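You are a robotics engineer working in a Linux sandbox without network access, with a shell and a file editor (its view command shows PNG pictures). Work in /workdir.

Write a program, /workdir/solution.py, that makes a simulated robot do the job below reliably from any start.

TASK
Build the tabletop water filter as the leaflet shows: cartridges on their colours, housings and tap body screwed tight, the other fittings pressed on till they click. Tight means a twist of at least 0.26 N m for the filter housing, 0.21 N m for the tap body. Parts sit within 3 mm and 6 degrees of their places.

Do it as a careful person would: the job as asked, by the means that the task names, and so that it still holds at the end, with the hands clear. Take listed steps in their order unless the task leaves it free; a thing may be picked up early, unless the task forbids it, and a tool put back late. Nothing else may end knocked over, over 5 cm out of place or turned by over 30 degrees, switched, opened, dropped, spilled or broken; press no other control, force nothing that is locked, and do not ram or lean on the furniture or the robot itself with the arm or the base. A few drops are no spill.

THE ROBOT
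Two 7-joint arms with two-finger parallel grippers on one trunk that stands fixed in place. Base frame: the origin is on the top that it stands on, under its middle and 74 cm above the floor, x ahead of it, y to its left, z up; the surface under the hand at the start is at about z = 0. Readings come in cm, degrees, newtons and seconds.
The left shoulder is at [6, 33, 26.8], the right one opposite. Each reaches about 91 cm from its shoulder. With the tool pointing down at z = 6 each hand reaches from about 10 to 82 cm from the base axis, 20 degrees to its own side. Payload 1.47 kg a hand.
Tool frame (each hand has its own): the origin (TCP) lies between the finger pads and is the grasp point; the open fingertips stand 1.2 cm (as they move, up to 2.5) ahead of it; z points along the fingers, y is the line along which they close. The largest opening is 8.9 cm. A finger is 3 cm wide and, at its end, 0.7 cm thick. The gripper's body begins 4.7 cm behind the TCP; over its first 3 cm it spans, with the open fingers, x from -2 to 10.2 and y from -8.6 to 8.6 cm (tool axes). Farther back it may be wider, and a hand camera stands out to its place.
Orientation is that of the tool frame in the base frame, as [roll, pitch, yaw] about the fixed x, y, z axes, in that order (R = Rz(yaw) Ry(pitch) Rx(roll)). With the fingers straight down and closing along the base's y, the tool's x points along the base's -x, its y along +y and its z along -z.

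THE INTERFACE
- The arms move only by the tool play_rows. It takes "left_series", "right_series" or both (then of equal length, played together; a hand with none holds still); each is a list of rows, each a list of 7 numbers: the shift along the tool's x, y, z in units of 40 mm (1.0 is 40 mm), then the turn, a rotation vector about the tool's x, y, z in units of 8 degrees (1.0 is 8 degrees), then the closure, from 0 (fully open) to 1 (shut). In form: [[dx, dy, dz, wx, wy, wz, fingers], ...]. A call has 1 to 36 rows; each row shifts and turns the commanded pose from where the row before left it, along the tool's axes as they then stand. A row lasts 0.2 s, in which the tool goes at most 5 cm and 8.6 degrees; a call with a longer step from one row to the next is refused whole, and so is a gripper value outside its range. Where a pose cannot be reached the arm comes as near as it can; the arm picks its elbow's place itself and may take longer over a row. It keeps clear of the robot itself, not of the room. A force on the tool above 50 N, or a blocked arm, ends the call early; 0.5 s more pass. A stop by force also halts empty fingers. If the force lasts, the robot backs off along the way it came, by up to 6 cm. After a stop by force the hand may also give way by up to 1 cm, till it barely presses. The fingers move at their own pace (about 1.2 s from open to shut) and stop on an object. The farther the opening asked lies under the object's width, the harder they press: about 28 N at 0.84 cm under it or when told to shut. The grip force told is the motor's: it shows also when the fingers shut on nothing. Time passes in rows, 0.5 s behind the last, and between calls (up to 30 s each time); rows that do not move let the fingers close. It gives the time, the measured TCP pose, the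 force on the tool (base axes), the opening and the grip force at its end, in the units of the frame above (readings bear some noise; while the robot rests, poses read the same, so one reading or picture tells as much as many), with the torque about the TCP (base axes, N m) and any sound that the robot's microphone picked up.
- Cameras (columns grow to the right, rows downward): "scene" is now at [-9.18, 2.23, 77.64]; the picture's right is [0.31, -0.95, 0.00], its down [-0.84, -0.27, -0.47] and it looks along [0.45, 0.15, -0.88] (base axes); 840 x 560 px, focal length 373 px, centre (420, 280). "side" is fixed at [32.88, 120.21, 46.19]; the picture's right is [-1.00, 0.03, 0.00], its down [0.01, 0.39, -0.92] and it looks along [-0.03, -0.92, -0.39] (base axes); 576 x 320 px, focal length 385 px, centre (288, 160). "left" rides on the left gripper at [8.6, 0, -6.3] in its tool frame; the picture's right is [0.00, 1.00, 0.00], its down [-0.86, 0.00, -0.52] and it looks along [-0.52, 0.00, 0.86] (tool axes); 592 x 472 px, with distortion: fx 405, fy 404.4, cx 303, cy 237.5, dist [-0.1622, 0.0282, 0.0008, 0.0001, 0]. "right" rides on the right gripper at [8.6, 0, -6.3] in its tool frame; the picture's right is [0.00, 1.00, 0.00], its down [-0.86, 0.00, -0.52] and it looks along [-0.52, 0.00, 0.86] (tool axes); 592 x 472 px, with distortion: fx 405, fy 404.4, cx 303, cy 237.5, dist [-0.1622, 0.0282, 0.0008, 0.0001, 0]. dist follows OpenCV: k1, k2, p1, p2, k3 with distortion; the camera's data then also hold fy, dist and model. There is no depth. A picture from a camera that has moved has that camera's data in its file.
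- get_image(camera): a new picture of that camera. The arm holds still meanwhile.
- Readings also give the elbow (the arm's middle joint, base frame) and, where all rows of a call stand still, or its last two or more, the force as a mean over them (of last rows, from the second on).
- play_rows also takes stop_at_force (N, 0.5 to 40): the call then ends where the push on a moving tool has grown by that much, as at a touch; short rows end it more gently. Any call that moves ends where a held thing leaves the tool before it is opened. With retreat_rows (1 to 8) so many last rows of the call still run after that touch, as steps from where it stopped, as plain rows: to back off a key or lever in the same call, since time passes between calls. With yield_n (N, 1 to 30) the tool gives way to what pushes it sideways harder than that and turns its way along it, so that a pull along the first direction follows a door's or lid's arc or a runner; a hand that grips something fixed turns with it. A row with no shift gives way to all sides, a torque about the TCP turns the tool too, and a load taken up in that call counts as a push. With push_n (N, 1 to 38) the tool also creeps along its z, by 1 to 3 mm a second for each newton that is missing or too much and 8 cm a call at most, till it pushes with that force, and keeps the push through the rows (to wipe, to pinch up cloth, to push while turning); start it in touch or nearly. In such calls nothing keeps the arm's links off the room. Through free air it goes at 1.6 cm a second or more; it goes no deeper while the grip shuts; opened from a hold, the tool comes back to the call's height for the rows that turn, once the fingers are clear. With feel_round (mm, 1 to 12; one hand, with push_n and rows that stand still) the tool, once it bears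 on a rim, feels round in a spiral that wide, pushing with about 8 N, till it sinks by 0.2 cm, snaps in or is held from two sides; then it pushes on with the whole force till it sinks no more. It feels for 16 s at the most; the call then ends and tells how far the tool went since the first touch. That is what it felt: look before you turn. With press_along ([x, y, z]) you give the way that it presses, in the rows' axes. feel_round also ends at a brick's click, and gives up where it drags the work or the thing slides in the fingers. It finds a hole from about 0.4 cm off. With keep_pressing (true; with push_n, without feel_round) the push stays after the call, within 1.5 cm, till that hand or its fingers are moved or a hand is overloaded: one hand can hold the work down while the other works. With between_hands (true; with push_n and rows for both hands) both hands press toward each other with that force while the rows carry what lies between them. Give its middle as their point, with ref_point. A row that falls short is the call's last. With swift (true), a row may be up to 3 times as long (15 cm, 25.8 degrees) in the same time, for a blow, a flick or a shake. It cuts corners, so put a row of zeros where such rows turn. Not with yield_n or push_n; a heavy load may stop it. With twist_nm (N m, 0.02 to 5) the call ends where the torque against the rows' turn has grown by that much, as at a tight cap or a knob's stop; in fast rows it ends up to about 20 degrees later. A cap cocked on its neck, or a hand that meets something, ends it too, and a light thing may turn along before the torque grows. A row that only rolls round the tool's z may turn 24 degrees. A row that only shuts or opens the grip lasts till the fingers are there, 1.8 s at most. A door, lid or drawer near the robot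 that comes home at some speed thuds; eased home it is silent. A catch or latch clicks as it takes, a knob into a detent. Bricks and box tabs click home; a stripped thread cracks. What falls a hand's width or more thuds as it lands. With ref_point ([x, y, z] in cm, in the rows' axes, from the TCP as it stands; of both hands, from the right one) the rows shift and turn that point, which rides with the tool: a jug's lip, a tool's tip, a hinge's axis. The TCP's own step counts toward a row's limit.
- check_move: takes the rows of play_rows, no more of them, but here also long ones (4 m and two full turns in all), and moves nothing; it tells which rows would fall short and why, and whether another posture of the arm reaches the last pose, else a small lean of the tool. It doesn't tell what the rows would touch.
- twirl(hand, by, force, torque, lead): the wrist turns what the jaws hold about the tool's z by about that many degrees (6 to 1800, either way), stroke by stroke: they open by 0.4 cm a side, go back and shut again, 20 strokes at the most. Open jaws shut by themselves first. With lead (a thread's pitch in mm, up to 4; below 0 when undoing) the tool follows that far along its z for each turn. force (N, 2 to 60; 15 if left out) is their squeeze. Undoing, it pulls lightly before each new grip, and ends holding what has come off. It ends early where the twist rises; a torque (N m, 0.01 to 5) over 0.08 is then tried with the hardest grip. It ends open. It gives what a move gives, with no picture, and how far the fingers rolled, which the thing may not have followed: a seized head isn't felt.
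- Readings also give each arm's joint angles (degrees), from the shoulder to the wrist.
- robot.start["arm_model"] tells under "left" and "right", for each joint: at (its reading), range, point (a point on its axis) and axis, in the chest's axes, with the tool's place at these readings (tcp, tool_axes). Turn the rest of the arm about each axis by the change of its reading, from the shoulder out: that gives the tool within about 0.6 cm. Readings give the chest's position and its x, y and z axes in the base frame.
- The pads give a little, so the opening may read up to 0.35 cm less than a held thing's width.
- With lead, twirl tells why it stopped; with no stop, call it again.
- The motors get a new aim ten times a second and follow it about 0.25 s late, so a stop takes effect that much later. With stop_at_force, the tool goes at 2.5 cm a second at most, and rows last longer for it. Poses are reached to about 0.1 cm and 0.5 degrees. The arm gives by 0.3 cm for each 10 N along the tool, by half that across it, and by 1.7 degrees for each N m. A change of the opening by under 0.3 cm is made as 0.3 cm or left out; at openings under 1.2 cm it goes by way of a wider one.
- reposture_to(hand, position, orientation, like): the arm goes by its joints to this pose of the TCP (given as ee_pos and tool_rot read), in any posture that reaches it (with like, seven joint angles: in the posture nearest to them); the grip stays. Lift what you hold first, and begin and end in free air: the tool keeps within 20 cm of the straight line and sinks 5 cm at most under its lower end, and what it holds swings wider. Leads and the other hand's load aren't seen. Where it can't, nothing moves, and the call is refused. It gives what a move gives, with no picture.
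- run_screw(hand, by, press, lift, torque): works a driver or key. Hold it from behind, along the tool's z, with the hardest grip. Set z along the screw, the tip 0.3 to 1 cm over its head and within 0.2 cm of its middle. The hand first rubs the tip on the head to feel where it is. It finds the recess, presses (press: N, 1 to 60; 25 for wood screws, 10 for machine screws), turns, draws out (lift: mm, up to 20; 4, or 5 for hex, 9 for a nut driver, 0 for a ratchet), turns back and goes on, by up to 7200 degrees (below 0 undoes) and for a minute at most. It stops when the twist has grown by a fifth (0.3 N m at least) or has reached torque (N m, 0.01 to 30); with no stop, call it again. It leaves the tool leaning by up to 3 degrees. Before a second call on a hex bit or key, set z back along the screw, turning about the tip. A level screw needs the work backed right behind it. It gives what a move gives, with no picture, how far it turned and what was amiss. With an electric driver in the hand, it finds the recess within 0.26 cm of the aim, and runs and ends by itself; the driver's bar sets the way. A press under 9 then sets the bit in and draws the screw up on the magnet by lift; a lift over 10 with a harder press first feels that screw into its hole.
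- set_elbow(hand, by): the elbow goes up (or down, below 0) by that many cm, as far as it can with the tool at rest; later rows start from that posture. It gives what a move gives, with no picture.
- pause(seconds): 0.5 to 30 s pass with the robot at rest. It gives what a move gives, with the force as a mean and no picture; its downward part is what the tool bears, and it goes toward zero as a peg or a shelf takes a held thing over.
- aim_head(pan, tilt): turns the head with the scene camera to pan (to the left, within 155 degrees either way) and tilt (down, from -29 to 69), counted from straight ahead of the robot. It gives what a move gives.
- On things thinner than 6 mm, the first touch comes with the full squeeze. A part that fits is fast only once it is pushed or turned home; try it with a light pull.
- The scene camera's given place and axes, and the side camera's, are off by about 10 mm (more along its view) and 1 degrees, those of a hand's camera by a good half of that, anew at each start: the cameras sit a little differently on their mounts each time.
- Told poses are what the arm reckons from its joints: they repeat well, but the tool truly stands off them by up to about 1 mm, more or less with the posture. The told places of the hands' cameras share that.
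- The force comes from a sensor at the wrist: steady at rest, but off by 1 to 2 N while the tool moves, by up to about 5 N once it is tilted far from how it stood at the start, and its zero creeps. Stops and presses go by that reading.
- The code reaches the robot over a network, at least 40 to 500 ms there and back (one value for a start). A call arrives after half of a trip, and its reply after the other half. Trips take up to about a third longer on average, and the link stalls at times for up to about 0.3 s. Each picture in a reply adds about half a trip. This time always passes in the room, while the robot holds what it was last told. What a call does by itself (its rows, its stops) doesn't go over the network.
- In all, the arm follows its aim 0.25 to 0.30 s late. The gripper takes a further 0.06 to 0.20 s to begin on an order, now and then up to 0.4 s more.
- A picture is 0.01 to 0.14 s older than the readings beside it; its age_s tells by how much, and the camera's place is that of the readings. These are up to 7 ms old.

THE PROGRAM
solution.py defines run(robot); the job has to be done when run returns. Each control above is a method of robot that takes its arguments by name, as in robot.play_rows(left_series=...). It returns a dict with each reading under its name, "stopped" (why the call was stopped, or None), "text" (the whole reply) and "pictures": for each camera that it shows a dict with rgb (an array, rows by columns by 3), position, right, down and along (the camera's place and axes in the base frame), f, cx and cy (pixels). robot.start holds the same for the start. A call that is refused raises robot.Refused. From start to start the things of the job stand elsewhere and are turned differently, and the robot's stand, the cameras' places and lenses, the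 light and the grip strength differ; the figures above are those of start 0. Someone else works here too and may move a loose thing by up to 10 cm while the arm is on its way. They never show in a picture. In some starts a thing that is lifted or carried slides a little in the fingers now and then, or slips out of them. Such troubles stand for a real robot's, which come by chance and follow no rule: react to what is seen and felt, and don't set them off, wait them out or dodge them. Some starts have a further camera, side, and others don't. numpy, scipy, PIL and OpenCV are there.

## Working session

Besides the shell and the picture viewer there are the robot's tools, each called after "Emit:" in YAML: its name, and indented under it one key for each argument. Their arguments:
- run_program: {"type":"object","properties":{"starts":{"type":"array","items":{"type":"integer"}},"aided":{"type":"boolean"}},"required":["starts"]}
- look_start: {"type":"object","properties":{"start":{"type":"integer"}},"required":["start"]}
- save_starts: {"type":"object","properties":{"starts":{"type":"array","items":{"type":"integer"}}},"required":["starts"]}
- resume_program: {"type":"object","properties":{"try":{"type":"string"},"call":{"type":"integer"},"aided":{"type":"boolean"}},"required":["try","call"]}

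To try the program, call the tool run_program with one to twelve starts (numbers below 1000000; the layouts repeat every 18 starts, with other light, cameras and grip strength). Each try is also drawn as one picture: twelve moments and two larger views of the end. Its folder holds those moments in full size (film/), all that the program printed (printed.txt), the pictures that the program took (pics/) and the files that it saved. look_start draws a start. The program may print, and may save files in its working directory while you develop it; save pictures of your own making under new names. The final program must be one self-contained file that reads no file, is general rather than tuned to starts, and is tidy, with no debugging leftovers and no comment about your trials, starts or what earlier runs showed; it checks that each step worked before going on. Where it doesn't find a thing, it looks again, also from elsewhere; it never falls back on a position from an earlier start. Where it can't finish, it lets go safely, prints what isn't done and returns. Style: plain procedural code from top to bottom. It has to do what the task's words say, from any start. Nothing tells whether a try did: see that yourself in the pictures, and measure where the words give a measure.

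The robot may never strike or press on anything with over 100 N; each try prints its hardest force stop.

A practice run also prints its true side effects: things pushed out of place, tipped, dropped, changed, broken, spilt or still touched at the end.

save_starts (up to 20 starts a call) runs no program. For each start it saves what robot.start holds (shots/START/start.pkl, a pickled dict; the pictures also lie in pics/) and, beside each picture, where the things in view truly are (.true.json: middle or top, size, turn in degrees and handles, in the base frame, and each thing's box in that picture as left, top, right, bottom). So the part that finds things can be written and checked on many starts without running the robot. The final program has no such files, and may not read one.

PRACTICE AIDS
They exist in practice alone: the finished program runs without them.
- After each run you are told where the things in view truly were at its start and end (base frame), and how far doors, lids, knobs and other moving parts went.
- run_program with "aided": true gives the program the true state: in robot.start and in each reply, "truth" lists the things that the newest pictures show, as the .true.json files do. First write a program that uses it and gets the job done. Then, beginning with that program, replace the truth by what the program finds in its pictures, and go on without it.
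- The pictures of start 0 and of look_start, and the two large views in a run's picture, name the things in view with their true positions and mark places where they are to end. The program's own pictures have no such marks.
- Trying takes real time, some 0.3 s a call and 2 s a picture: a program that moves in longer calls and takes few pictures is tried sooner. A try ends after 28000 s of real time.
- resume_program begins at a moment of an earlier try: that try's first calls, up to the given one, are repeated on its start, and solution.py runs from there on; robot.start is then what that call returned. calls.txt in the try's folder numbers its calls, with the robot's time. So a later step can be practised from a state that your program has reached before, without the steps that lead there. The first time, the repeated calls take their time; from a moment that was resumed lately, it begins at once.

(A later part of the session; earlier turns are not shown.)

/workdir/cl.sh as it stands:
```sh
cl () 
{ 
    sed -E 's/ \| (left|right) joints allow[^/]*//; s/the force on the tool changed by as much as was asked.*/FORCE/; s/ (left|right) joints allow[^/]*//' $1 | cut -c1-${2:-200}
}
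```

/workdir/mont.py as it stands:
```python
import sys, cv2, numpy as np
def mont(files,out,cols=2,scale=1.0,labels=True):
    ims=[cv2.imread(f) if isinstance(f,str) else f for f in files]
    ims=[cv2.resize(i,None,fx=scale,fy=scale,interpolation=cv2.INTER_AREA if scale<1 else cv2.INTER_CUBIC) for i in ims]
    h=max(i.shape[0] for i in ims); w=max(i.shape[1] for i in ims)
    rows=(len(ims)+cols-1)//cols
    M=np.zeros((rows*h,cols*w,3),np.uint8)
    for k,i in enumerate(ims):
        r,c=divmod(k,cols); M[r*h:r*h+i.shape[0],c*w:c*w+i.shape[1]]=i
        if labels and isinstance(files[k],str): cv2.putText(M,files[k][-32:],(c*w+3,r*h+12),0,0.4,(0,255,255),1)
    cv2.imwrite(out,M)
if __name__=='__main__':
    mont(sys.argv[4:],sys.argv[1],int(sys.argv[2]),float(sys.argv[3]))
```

```bash
cd /workdir; . ./cl.sh; cl runs/007_start8/notes.txt | tail -n +2 | grep -v -E ' (down|base) '; cl runs/007_start9/notes.txt | tail -n +2| grep -v -E ' (down|base|near) '
```

```text
35 81 PLAN tap washer right True 0 0.16 3.80 0.80
37 93 see tap washer 0.59 [-0.07 0.03 -0.03 -0.08 -0.10 -0.24]
39 95 see tap washer 0.63 [-0.02 0 -0.03 -1.68 -2.09 2.15]
41 99 grip tap washer 3.72 27.1
43 104 held tap washer 0.55 [-0.13 0 0.06 -0.02 2.00 0] [0.04 0.01 0.06 0.42 0.76 0.50]
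44 106 near dz 1.94 xy [0.06 0.05] F [-0.30 0.10 0] M [-0.02 -0.06 -0.01] open 3.72
45 108 touch dz 1.43 xy [0.05 0.07] F [-0.30 -0.40 0.30] M [-0.01 -0.04 -0.01] open 3.72/ stopped in row 6 (right hand): FORCE
48 110 after tap washer 0.69 [0.15 -0.01 -0.34 0.15 2.05 0.42] true [-0.13 0.02 -0.10 0 34.0]
48 110 PLAN drip well right True 0 0.15 6.60 0.80
51 120 see drip well 0.61 [-0.01 -0.01 0.06 -0.06 -0.08 -0.34]
53 122 see drip well 0.53 [0.02 0.01 0.03 0.07 -0.85 0.14]
55 126 grip drip well 6.60 26.8
57 133 held drip well 0.39 [-0.13 -0.02 0.11 0.07 -1.53 -0.01] [0.03 0.02 0.03 0.36 0.31 0.29]
58 134 near dz 0.90 xy [0 -0.08] F [-0.20 0 -0.50] M [0 -0.05 0] open 6.60
59 137 touch dz 0.06 xy [-0.04 0.07] F [-0.40 0.10 0.30] M [0.04 0.02 0] open 6.60/ stopped in row 8 (right hand): FORCE
62 139 after drip well 0.48 [-0.11 0.19 0.16 1.59 -0.46 0.01] true [0 0.07 -0.10 0 91.0]
62 139 PLAN mineral cartridge right False 45.0 45.0 3.20 0.45
64 143 see mineral cartridge 0.78 [0.01 0.02 0.12 0.22 -0.11 0]
66 145 see mineral cartridge 0.75 [0.06 -0.01 0.01 -0.07 -0.60 0.12]
68 149 grip mineral cartridge 2.72 27.5
69 150 ERROR Trouble('the right hand did not get there: stopped in row 2 (right hand): the held thing left the tool; the commanded pose is now the measured one') / stopped in row 2 (right hand): the h
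36 92 PLAN tap washer right False 30.0 30.0 3.80 0.80
38 106 see tap washer 0.58 [-0.07 0.03 0.03 0.04 0.01 0.59]
40 109 see tap washer 0.62 [-0.01 -0.01 0.06 1.76 0.24 0.87]
42 114 grip tap washer 3.67 27.2
44 119 held tap washer 0.59 [-0.16 0.01 0.05 0.04 2.42 0.02] [0.03 0.02 0.05 0.48 1.42 0.49]
46 124 touch dz -0.25 xy [-0.03 -0.06] F [0.50 -1.00 0] M [0.11 0.05 0.05] open 3.67/ stopped in row 6 (right hand): FORCE
49 127 after tap washer 0.70 [0.02 0.08 -0.20 0.23 0.26 -0.11] true [0.15 -0.05 -3.80 0 149.0]
49 127 ERROR Trouble('no hand finds a way to take it') 
49 127 ERROR Trouble('no hand finds a way to take it') 
49 127 PLAN drip well right True 0 0.11 5.60 0.80
51 131 see drip well 0.67 [-0.10 -0.06 0.07 -0.02 -0.40 0.63]
53 133 see drip well 0.55 [0.08 0.01 0.13 0 -2.32 -0.09]
55 138 grip drip well 5.59 27.4
57 142 held drip well 0.33 [0.03 0 -0.16 0.17 1.63 -0.09] [0.03 0.02 0.03 0.38 0.29 0.27]
59 145 touch dz 0.68 xy [0.11 0] F [0 -1.40 -0.40] M [-0.04 0.03 -0.03] open 5.59/ stopped in row 4 (right hand): FORCE
62 148 after drip well 0.42 [0.11 -0.16 0.51 -0.31 -2.41 0.03] true [0.12 0.02 -0.10 0 -90.0]
62 148 PLAN mineral cartridge right False 46.9 45.0 3.20 0.80
62 148 ERROR Trouble('no free way for the right hand') 
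62 148 PLAN mineral cartridge right False 46.9 45.0 3.20 0.80
62 148 ERROR Trouble('no free way for the right hand') 
62 148 PLAN mineral cartridge right False 46.9 45.0 3.20 0.80
62 148 ERROR Trouble('no free way for the right hand') 
62 148 PLAN drip grid right True 15.0 15.1 1.30 0.80
64 155 see drip grid 0.65 [-0.03 -0.10 0.18 0.04 -0.28 -0.26]
66 158 see drip grid 0.70 [0.01 0.01 0.14 1.07 -1.93 0.34]
68 162 grip drip grid 1.28 28.0
70 165 held drip grid 0.50 [-0.09 0.01 0.13 -0.17 -0.85 0.29] [0.05 0.02 0.05 0.43 1.13 0.34]
72 170 touch dz 0.36 xy [0 0.04] F [-0.20 0 0.90] M [-0.02 0 -0.01] open 1.28/ stopped in row 14 (right hand): FORCE
75 173 after drip grid 0.74 [-0.09 0 0.88 0.66 1.52 -0.31] true [0.02 0.04 0.30 0 -90.0]
75 173 PLAN tap body right False 30.1 60.0 2.80 0.80
77 180 see tap body 0.44 [-0.09 -0.03 -0.09 0.64 0.04 -0.01]
79 183 see tap body 0.26 [0.02 0.02 -0.02 0.26 0.97 -0.87]
81 187 grip tap body 0 22.9
83 194 held tap body 0.02 [-0.02 0.01 -0.01 0 0.46 0.01] [0.07 0.03 0.09 0.50 1.71 0.48]
85 198 touch dz -0.55 xy [-0.05 0.09] F [1.30 -1.60 -0.40] M [0.15 0.05 0.25] open 0
88 201 after tap body 0.02 [0.02 0.06 -0.53 0.28 0.01 -0.62] true None
88 201 PLAN tap body right True 0 0.10 2.80 0.80
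90 205 see tap body 0.03 [0.11 -0.21 0 0 -0.03 0.20]
90 205 ERROR Trouble('the tap body is not where it was') 
90 205 PLAN tap body right True 0 0.10 2.80 0.80
92 207 see tap body 0.03 [0.08 0.16 0 -0.02 -0.01 0.24]
92 207 ERROR Trouble('the tap body is not where it was') 
92 207 PLAN flow knob right True 0 0.10 2.80 0.80
92 207 ERROR Trouble('no free way for the right hand') 
92 207 PLAN flow knob right True 0 0.10 2.80 0.80
92 207 ERROR Trouble('no free way for the right hand') 
92 207 PLAN flow knob right True 0 0.10 2.80 0.80
92 207 ERROR Trouble('no free way for the right hand') 
92 207 PLAN gauge left True 0 0.10 4.00 0.80
93 211 ERROR Trouble('no free way for the left hand') 
93 211 PLAN gauge right False 15.0 15.0 4.00 0.80
95 221 see gauge 0.46 [-0.02 0.12 0.07 -0.21 0.42 0]
97 223 see gauge 0.48 [-0.19 -0.11 0.01 -0.88 2.93 2.39]
99 228 grip gauge 3.96 27.4
101 232 held gauge 0.54 [-0.05 0 0.03 -0.03 0.53 0] [0.03 0.02 0.03 0.35 0.28 0.49]
103 236 touch dz -0.03 xy [0.06 0.01] F [-0.60 0.30 0.30] M [-0.04 -0.08 0.02] open 3.96/ stopped in row 6 (right hand): FORCE
106 239 after gauge 0.55 [0.35 0.12 -0.06 0.57 -4.06 1.55] true [0.35 0.05 -3.80 0 141.0]
106 239 PLAN gauge right True 4.11 0.10 4.00 0.80
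108 246 see gauge 0.44 [0.07 0.09 -0.06 -0.29 -0.10 -1.85]
110 248 see gauge 0.39 [-0.03 -0.14 -0.04 -1.47 1.37 -1.38]
112 253 grip gauge 3.96 27.9
114 257 held gauge 0.40 [-0.09 -0.01 -0.05 0.10 2.53 0] [0.04 0.02 0.04 0.39 0.34 0.50]
116 263 touch dz 0.20 xy [-0.03 0.05] F [-0.40 -0.40 0.50] M [0.03 -0.02 0.01] open 3.96/ stopped in row 13 (right hand): FORCE
117 265 push10 dz 0.15 xy [-0.02 0.05] F [-2.50 -4.70 9.60] M [-0.02 0.02 0] open 3.96
118 267 push20 dz 0.01 xy [0.02 0.04] F [-3.50 -9.10 19.5] M [-0.14 -0.01 -0.01] open 3.96/ heard: snap
119 269 push30 dz -0.59 xy [0.12 0.22] F [-3.10 -8.20 25.4] M [-0.13 0.01 -0.06] open 3.93
122 272 after gauge 0.50 [0.29 -0.01 -0.24 -0.57 -3.98 26.4] true [0.02 0.07 -0.10 0 113.0]
122 272 PLAN orange elbow left False 20.0 20.0 2.80 0.80
125 290 see orange elbow 0.69 [0.12 -0.04 -0.08 -0.41 0.03 -0.24]
127 293 see orange elbow 0.73 [0.06 -0.03 -0.01 -0.60 1.08 -4.70]
129 297 grip orange elbow 2.81 27.5
131 301 held orange elbow 0.44 [-0.04 -0.02 0.07 -0.26 -3.36 0.64] [0.04 0.01 0.03 0.48 1.90 0.43]
133 305 touch dz -0.05 xy [0.04 -0.03] F [-0.20 0.40 0.10] M [-0.07 -0.03 0.01] open 2.72/ stopped in row 5 (left hand): FORCE
136 308 after orange elbow 0.71 [0.09 -0.18 0.06 -2.78 -0.43 -2.18] true [-0.08 -1.85 -4.00 90.0 -24.0]
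136 308 PLAN orange elbow left False 0.49 0.49 2.80 0.80
138 310 see orange elbow 0.68 [0.05 -0.01 0.04 -0.25 -0.04 -0.36]
140 312 see orange elbow 0.70 [-0.07 0.01 -0.05 0.13 2.22 -6.12]
142 317 grip orange elbow 2.84 28.0
144 319 held orange elbow 0.44 [-0.12 0.03 -0.04 -0.01 -0.98 -0.14] [0.06 0.01 0.07 0.49 1.39 0.38]
146 323 touch dz 0.03 xy [0 -0.05] F [-0.40 0.20 0.30] M [-0.06 -0.04 0] open 2.84/ stopped in row 5 (left hand): FORCE
149 325 after orange elbow 0.70 [0.02 -0.04 0.16 -0.91 1.35 -4.01] true [1.14 -1.56 -4.00 90.0 20.0]
149 325 PLAN orange elbow left False 19.0 70.0 2.80 0.80
151 328 see orange elbow 0.58 [0.02 0.02 0.03 0.34 -0.09 -0.55]
153 330 see orange elbow 0.61 [0.02 0.01 -0.03 0.14 0.70 -7.07]
155 334 grip orange elbow 2.84 27.9
157 340 held orange elbow 0.41 [-0.10 0.03 -0.02 -0.07 -1.15 -0.01] [0.06 0.02 0.08 0.47 0.94 0.39]
159 344 touch dz -0.06 xy [-0.01 0] F [0 0.20 0.20] M [0 0.02 -0.03] open 2.84/ stopped in row 6 (left hand): FORCE
162 347 after orange elbow 0.68 [0.02 -0.05 -0.03 -0.17 0.96 -6.10] true [0.25 0.45 -3.80 0 144.0]
162 347 PLAN red elbow right False 0.16 0.16 2.80 0.80
165 360 see red elbow 0.70 [0.03 0.03 -0.08 0.30 -0.01 -0.28]
167 362 see red elbow 0.74 [0.05 0.02 0 -0.23 2.69 -5.77]
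169 366 grip red elbow 2.84 28.1
171 371 held red elbow 0.52 [-0.02 0.02 0.01 0 -0.26 -0.18] [0.06 0.01 0.08 0.50 1.41 0.40]
173 375 touch dz 0.07 xy [0.06 0.10] F [0.10 0 0.50] M [0.03 0 0.01] open 2.84/ stopped in row 5 (right hand): FORCE
176 377 after red elbow 0.70 [-0.10 -0.11 -0.10 -0.76 -0.10 -3.39] true [0.95 -1.48 -4.00 90.0 13.0]
176 377 PLAN red elbow left False 19.8 19.8 2.80 0.80
180 394 see red elbow 0.71 [0.07 -0.02 0.07 -0.25 0.02 -0.21]
182 396 see red elbow 0.73 [0.03 0.01 -0.01 -0.02 1.39 -4.67]
184 401 grip red elbow 2.84 27.2
186 406 held red elbow 0.54 [0.02 0.01 -0.02 -0.37 -4.69 0.25] [0.03 0.01 0.03 0.47 1.59 0.39]
188 411 touch dz -0.05 xy [-0.01 -0.01] F [-0.30 0.10 -0.30] M [0 -0.05 -0.01] open 2.84/ stopped in row 8 (left hand): FORCE
191 414 after red elbow 0.68 [0.04 -0.07 0.02 -0.75 0.36 -2.16] true [1.58 0.96 -4.00 90.0 103.0]
191 414 PLAN red elbow left False 19.9 70.0 2.80 0.80
193 418 see red elbow 0.64 [0.06 0.01 0.07 -0.44 0.01 -0.44]
195 420 see red elbow 0.76 [-0.06 0.02 -0.05 -0.02 1.75 -6.68]
197 425 grip red elbow 2.84 28.0
199 430 held red elbow 0.35 [-0.06 0.02 -0.04 -0.04 -1.01 -0.08] [0.06 0.02 0.08 0.48 0.91 0.39]
201 434 touch dz -0.04 xy [0.02 -0.02] F [-1.10 0.70 2.60] M [0.23 0 0.13] open 2.84/ stopped in row 6 (left hand): FORCE
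204 436 after red elbow 0.74 [-0.05 -0.07 -0.12 0.27 0.80 -5.99] true [0.55 -0.25 -3.80 0 70.0]
204 436 PLAN spout right True 0 0.10 1.20 0.80
207 448 see spout 0.42 [-0.01 -0.03 0.01 -0.20 0.30 0.33]
209 450 see spout 0.45 [0.29 0 -0.21 -0.46 1.13 -1.62]
211 456 grip spout 1.24 27.8
213 459 held spout 0.37 [-0.07 -0.03 -0.02 -0.04 -3.43 -0.04] [0.15 0.03 0.09 0.32 1.36 0.50]
215 465 touch dz -0.46 xy [0.05 -0.03] F [0 0.10 -0.50] M [0.03 0 0.01] open 1.24
216 467 push10 dz -3.03 xy [-0.01 0.09] F [0.20 0.10 -0.50] M [0.03 0.04 0.01] open 1.24
217 470 push20 dz -4.08 xy [0.12 0.52] F [-1.70 -2.70 18.3] M [-0.06 0.16 0.02] open 1.24
218 472 push30 dz -4.32 xy [0.18 1.05] F [-2.70 1.20 27.6] M [0.13 0.29 0.02] open 1.24
221 475 after spout 0.15 [-1.08 0.36 -4.52 -0.19 0.57 -2.36] true None
```

```bash
cd /workdir; ls runs/007_start4/o | head -30 | tr '\n' ' '; rm -f v/*.png; python3 mont.py v/a.png 3 0.85 runs/007_start4/o/0039_see.jpg runs/007_start4/o/0043_held.jpg runs/007_start4/o/0071_held.jpg runs/007_start4/o/0101_held.jpg runs/007_start4/o/0192_held.jpg runs/007_start4/o/0194_held.jpg runs/007_start8/o/0066_see.jpg runs/007_start9/o/0079_see.jpg runs/007_start9/o/0083_held.jpg
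```

```text
0037_see.jpg 0039_see.jpg 0043_base.jpg 0043_held.jpg 0048_after.jpg 0051_see.jpg 0053_see.jpg 0057_base.jpg 0057_held.jpg 0062_after.jpg 0065_see.jpg 0067_see.jpg 0071_base.jpg 0071_held.jpg 0076_after.jpg 0079_see.jpg 0081_see.jpg 0085_base.jpg 0085_held.jpg 0093_after.jpg 0095_see.jpg 0097_see.jpg 0101_base.jpg 0101_held.jpg 0109_after.jpg 0111_see.jpg 0113_see.jpg 0117_base.jpg 0117_held.jpg 0119_base.jpg 
```

View /workdir/v/a.png

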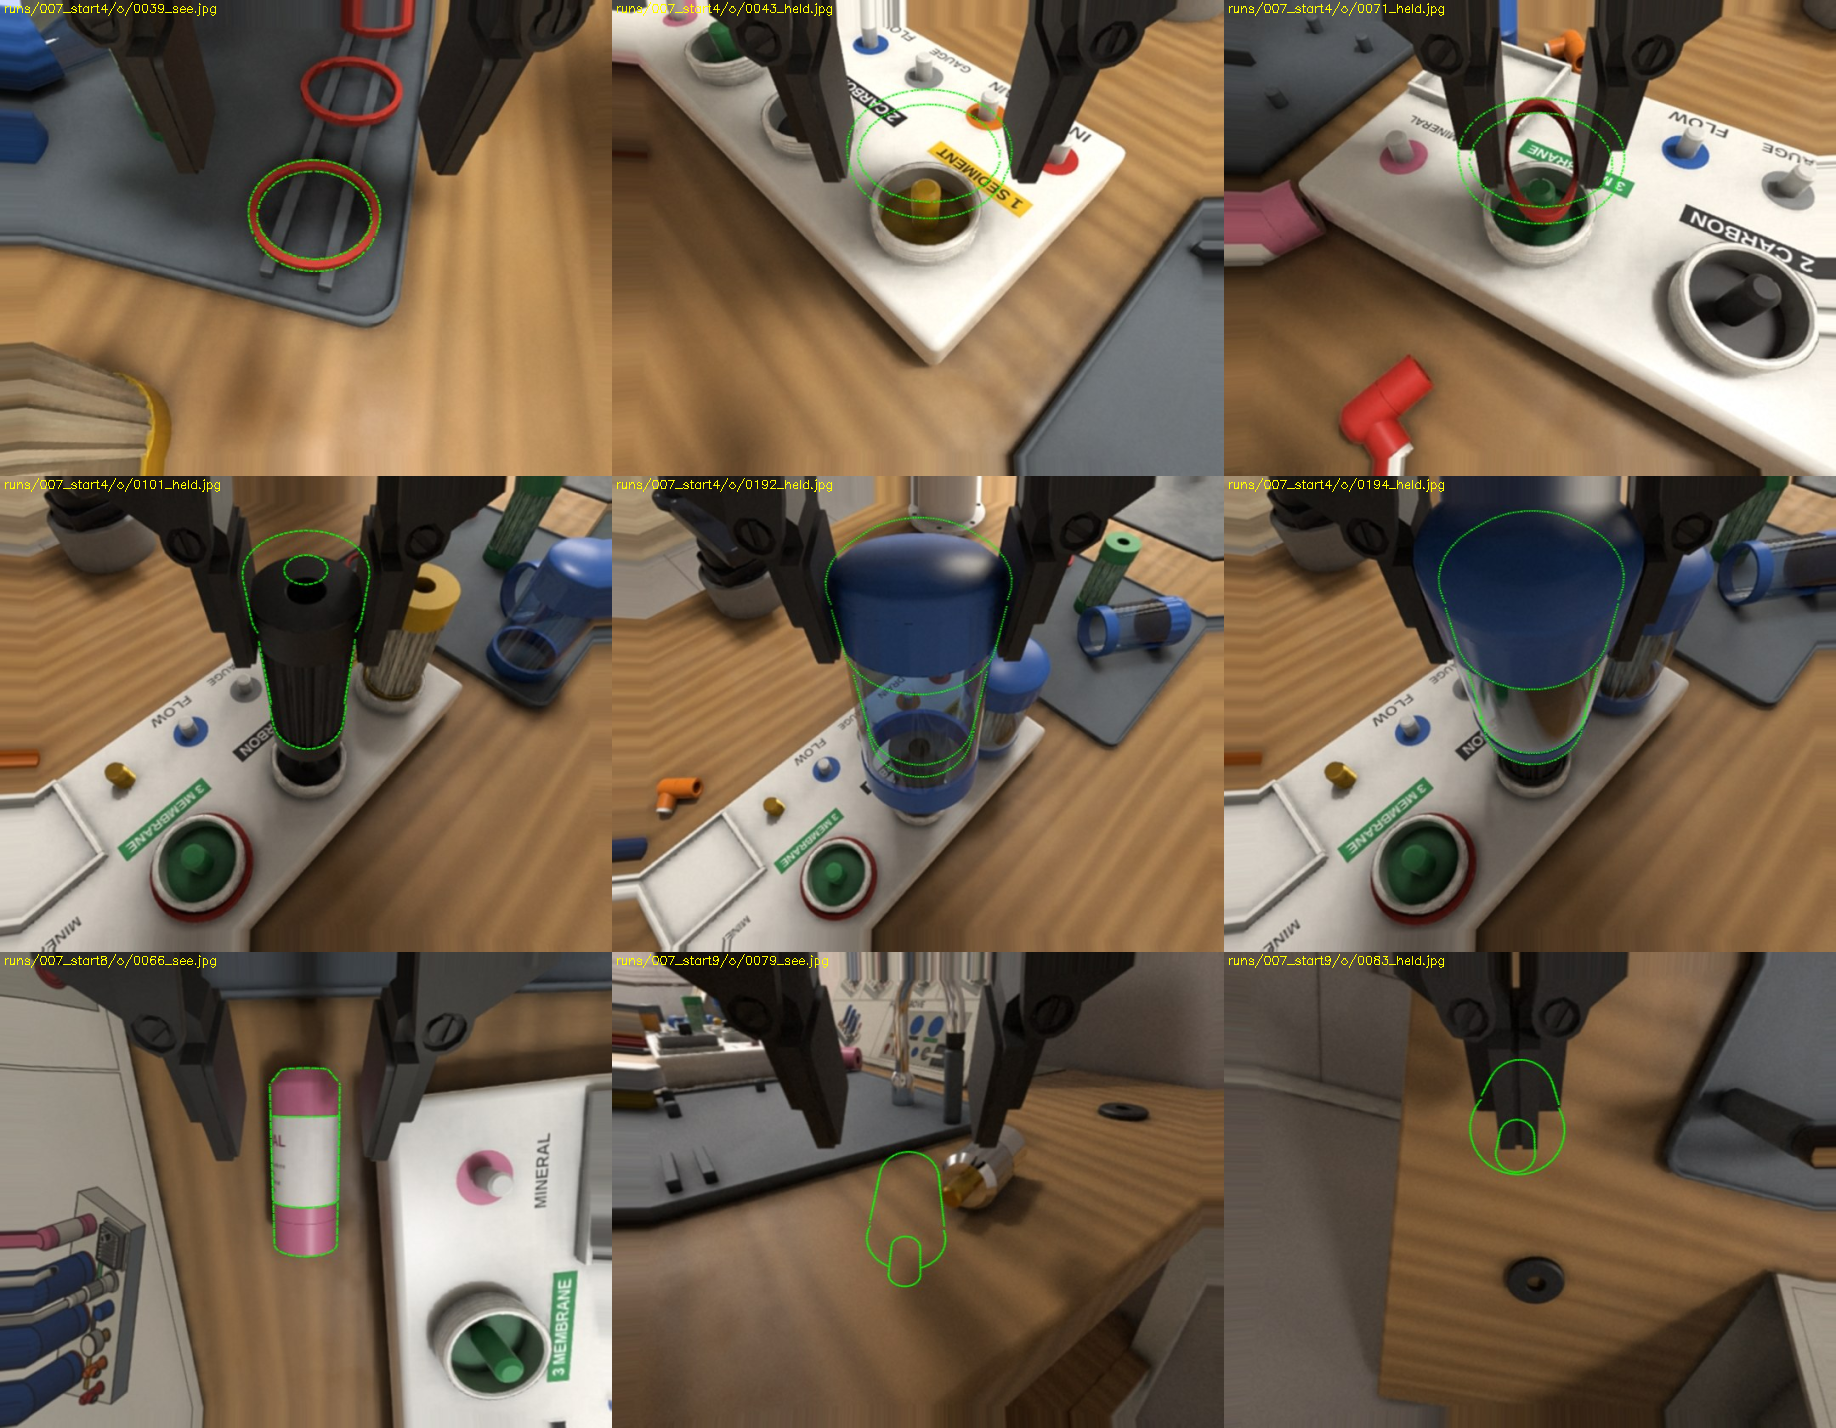

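```bash
cd /workdir; ls; wc -l src/*.py
```

```text
__pycache__
build.py
c6.pkl
cal1.pkl
cal1.py
cl.sh
core.py
dev.py
dv.py
fake.py
kin0.py
lg.py
lib0.py
m1.pkl
m1.py
m10.py
m11.py
m2.pkl
m2.py
m3.py
m4.py
m5.py
m6.py
m7.py
m8.py
m9.pkl
m9.py
mont.py
ortho.py
ov.py
pics
runs
shots
solution.py
src
start0
t1.py
t10.py
t11.py
t12.py
t2.py
t3.py
t4.py
t5.py
t6.py
t7.py
t8.py
t9.py
u.py
v
vis0.py
x
   87 src/10_head.py
  145 src/20_arm.py
  146 src/30_move.py
  139 src/40_shapes.py
  237 src/50_see.py
  173 src/60_find.py
   96 src/65_room.py
  196 src/70_plan.py
   62 src/75_survey.py
   97 src/80_handle.py
   15 src/90_job.py
 1393 total
```

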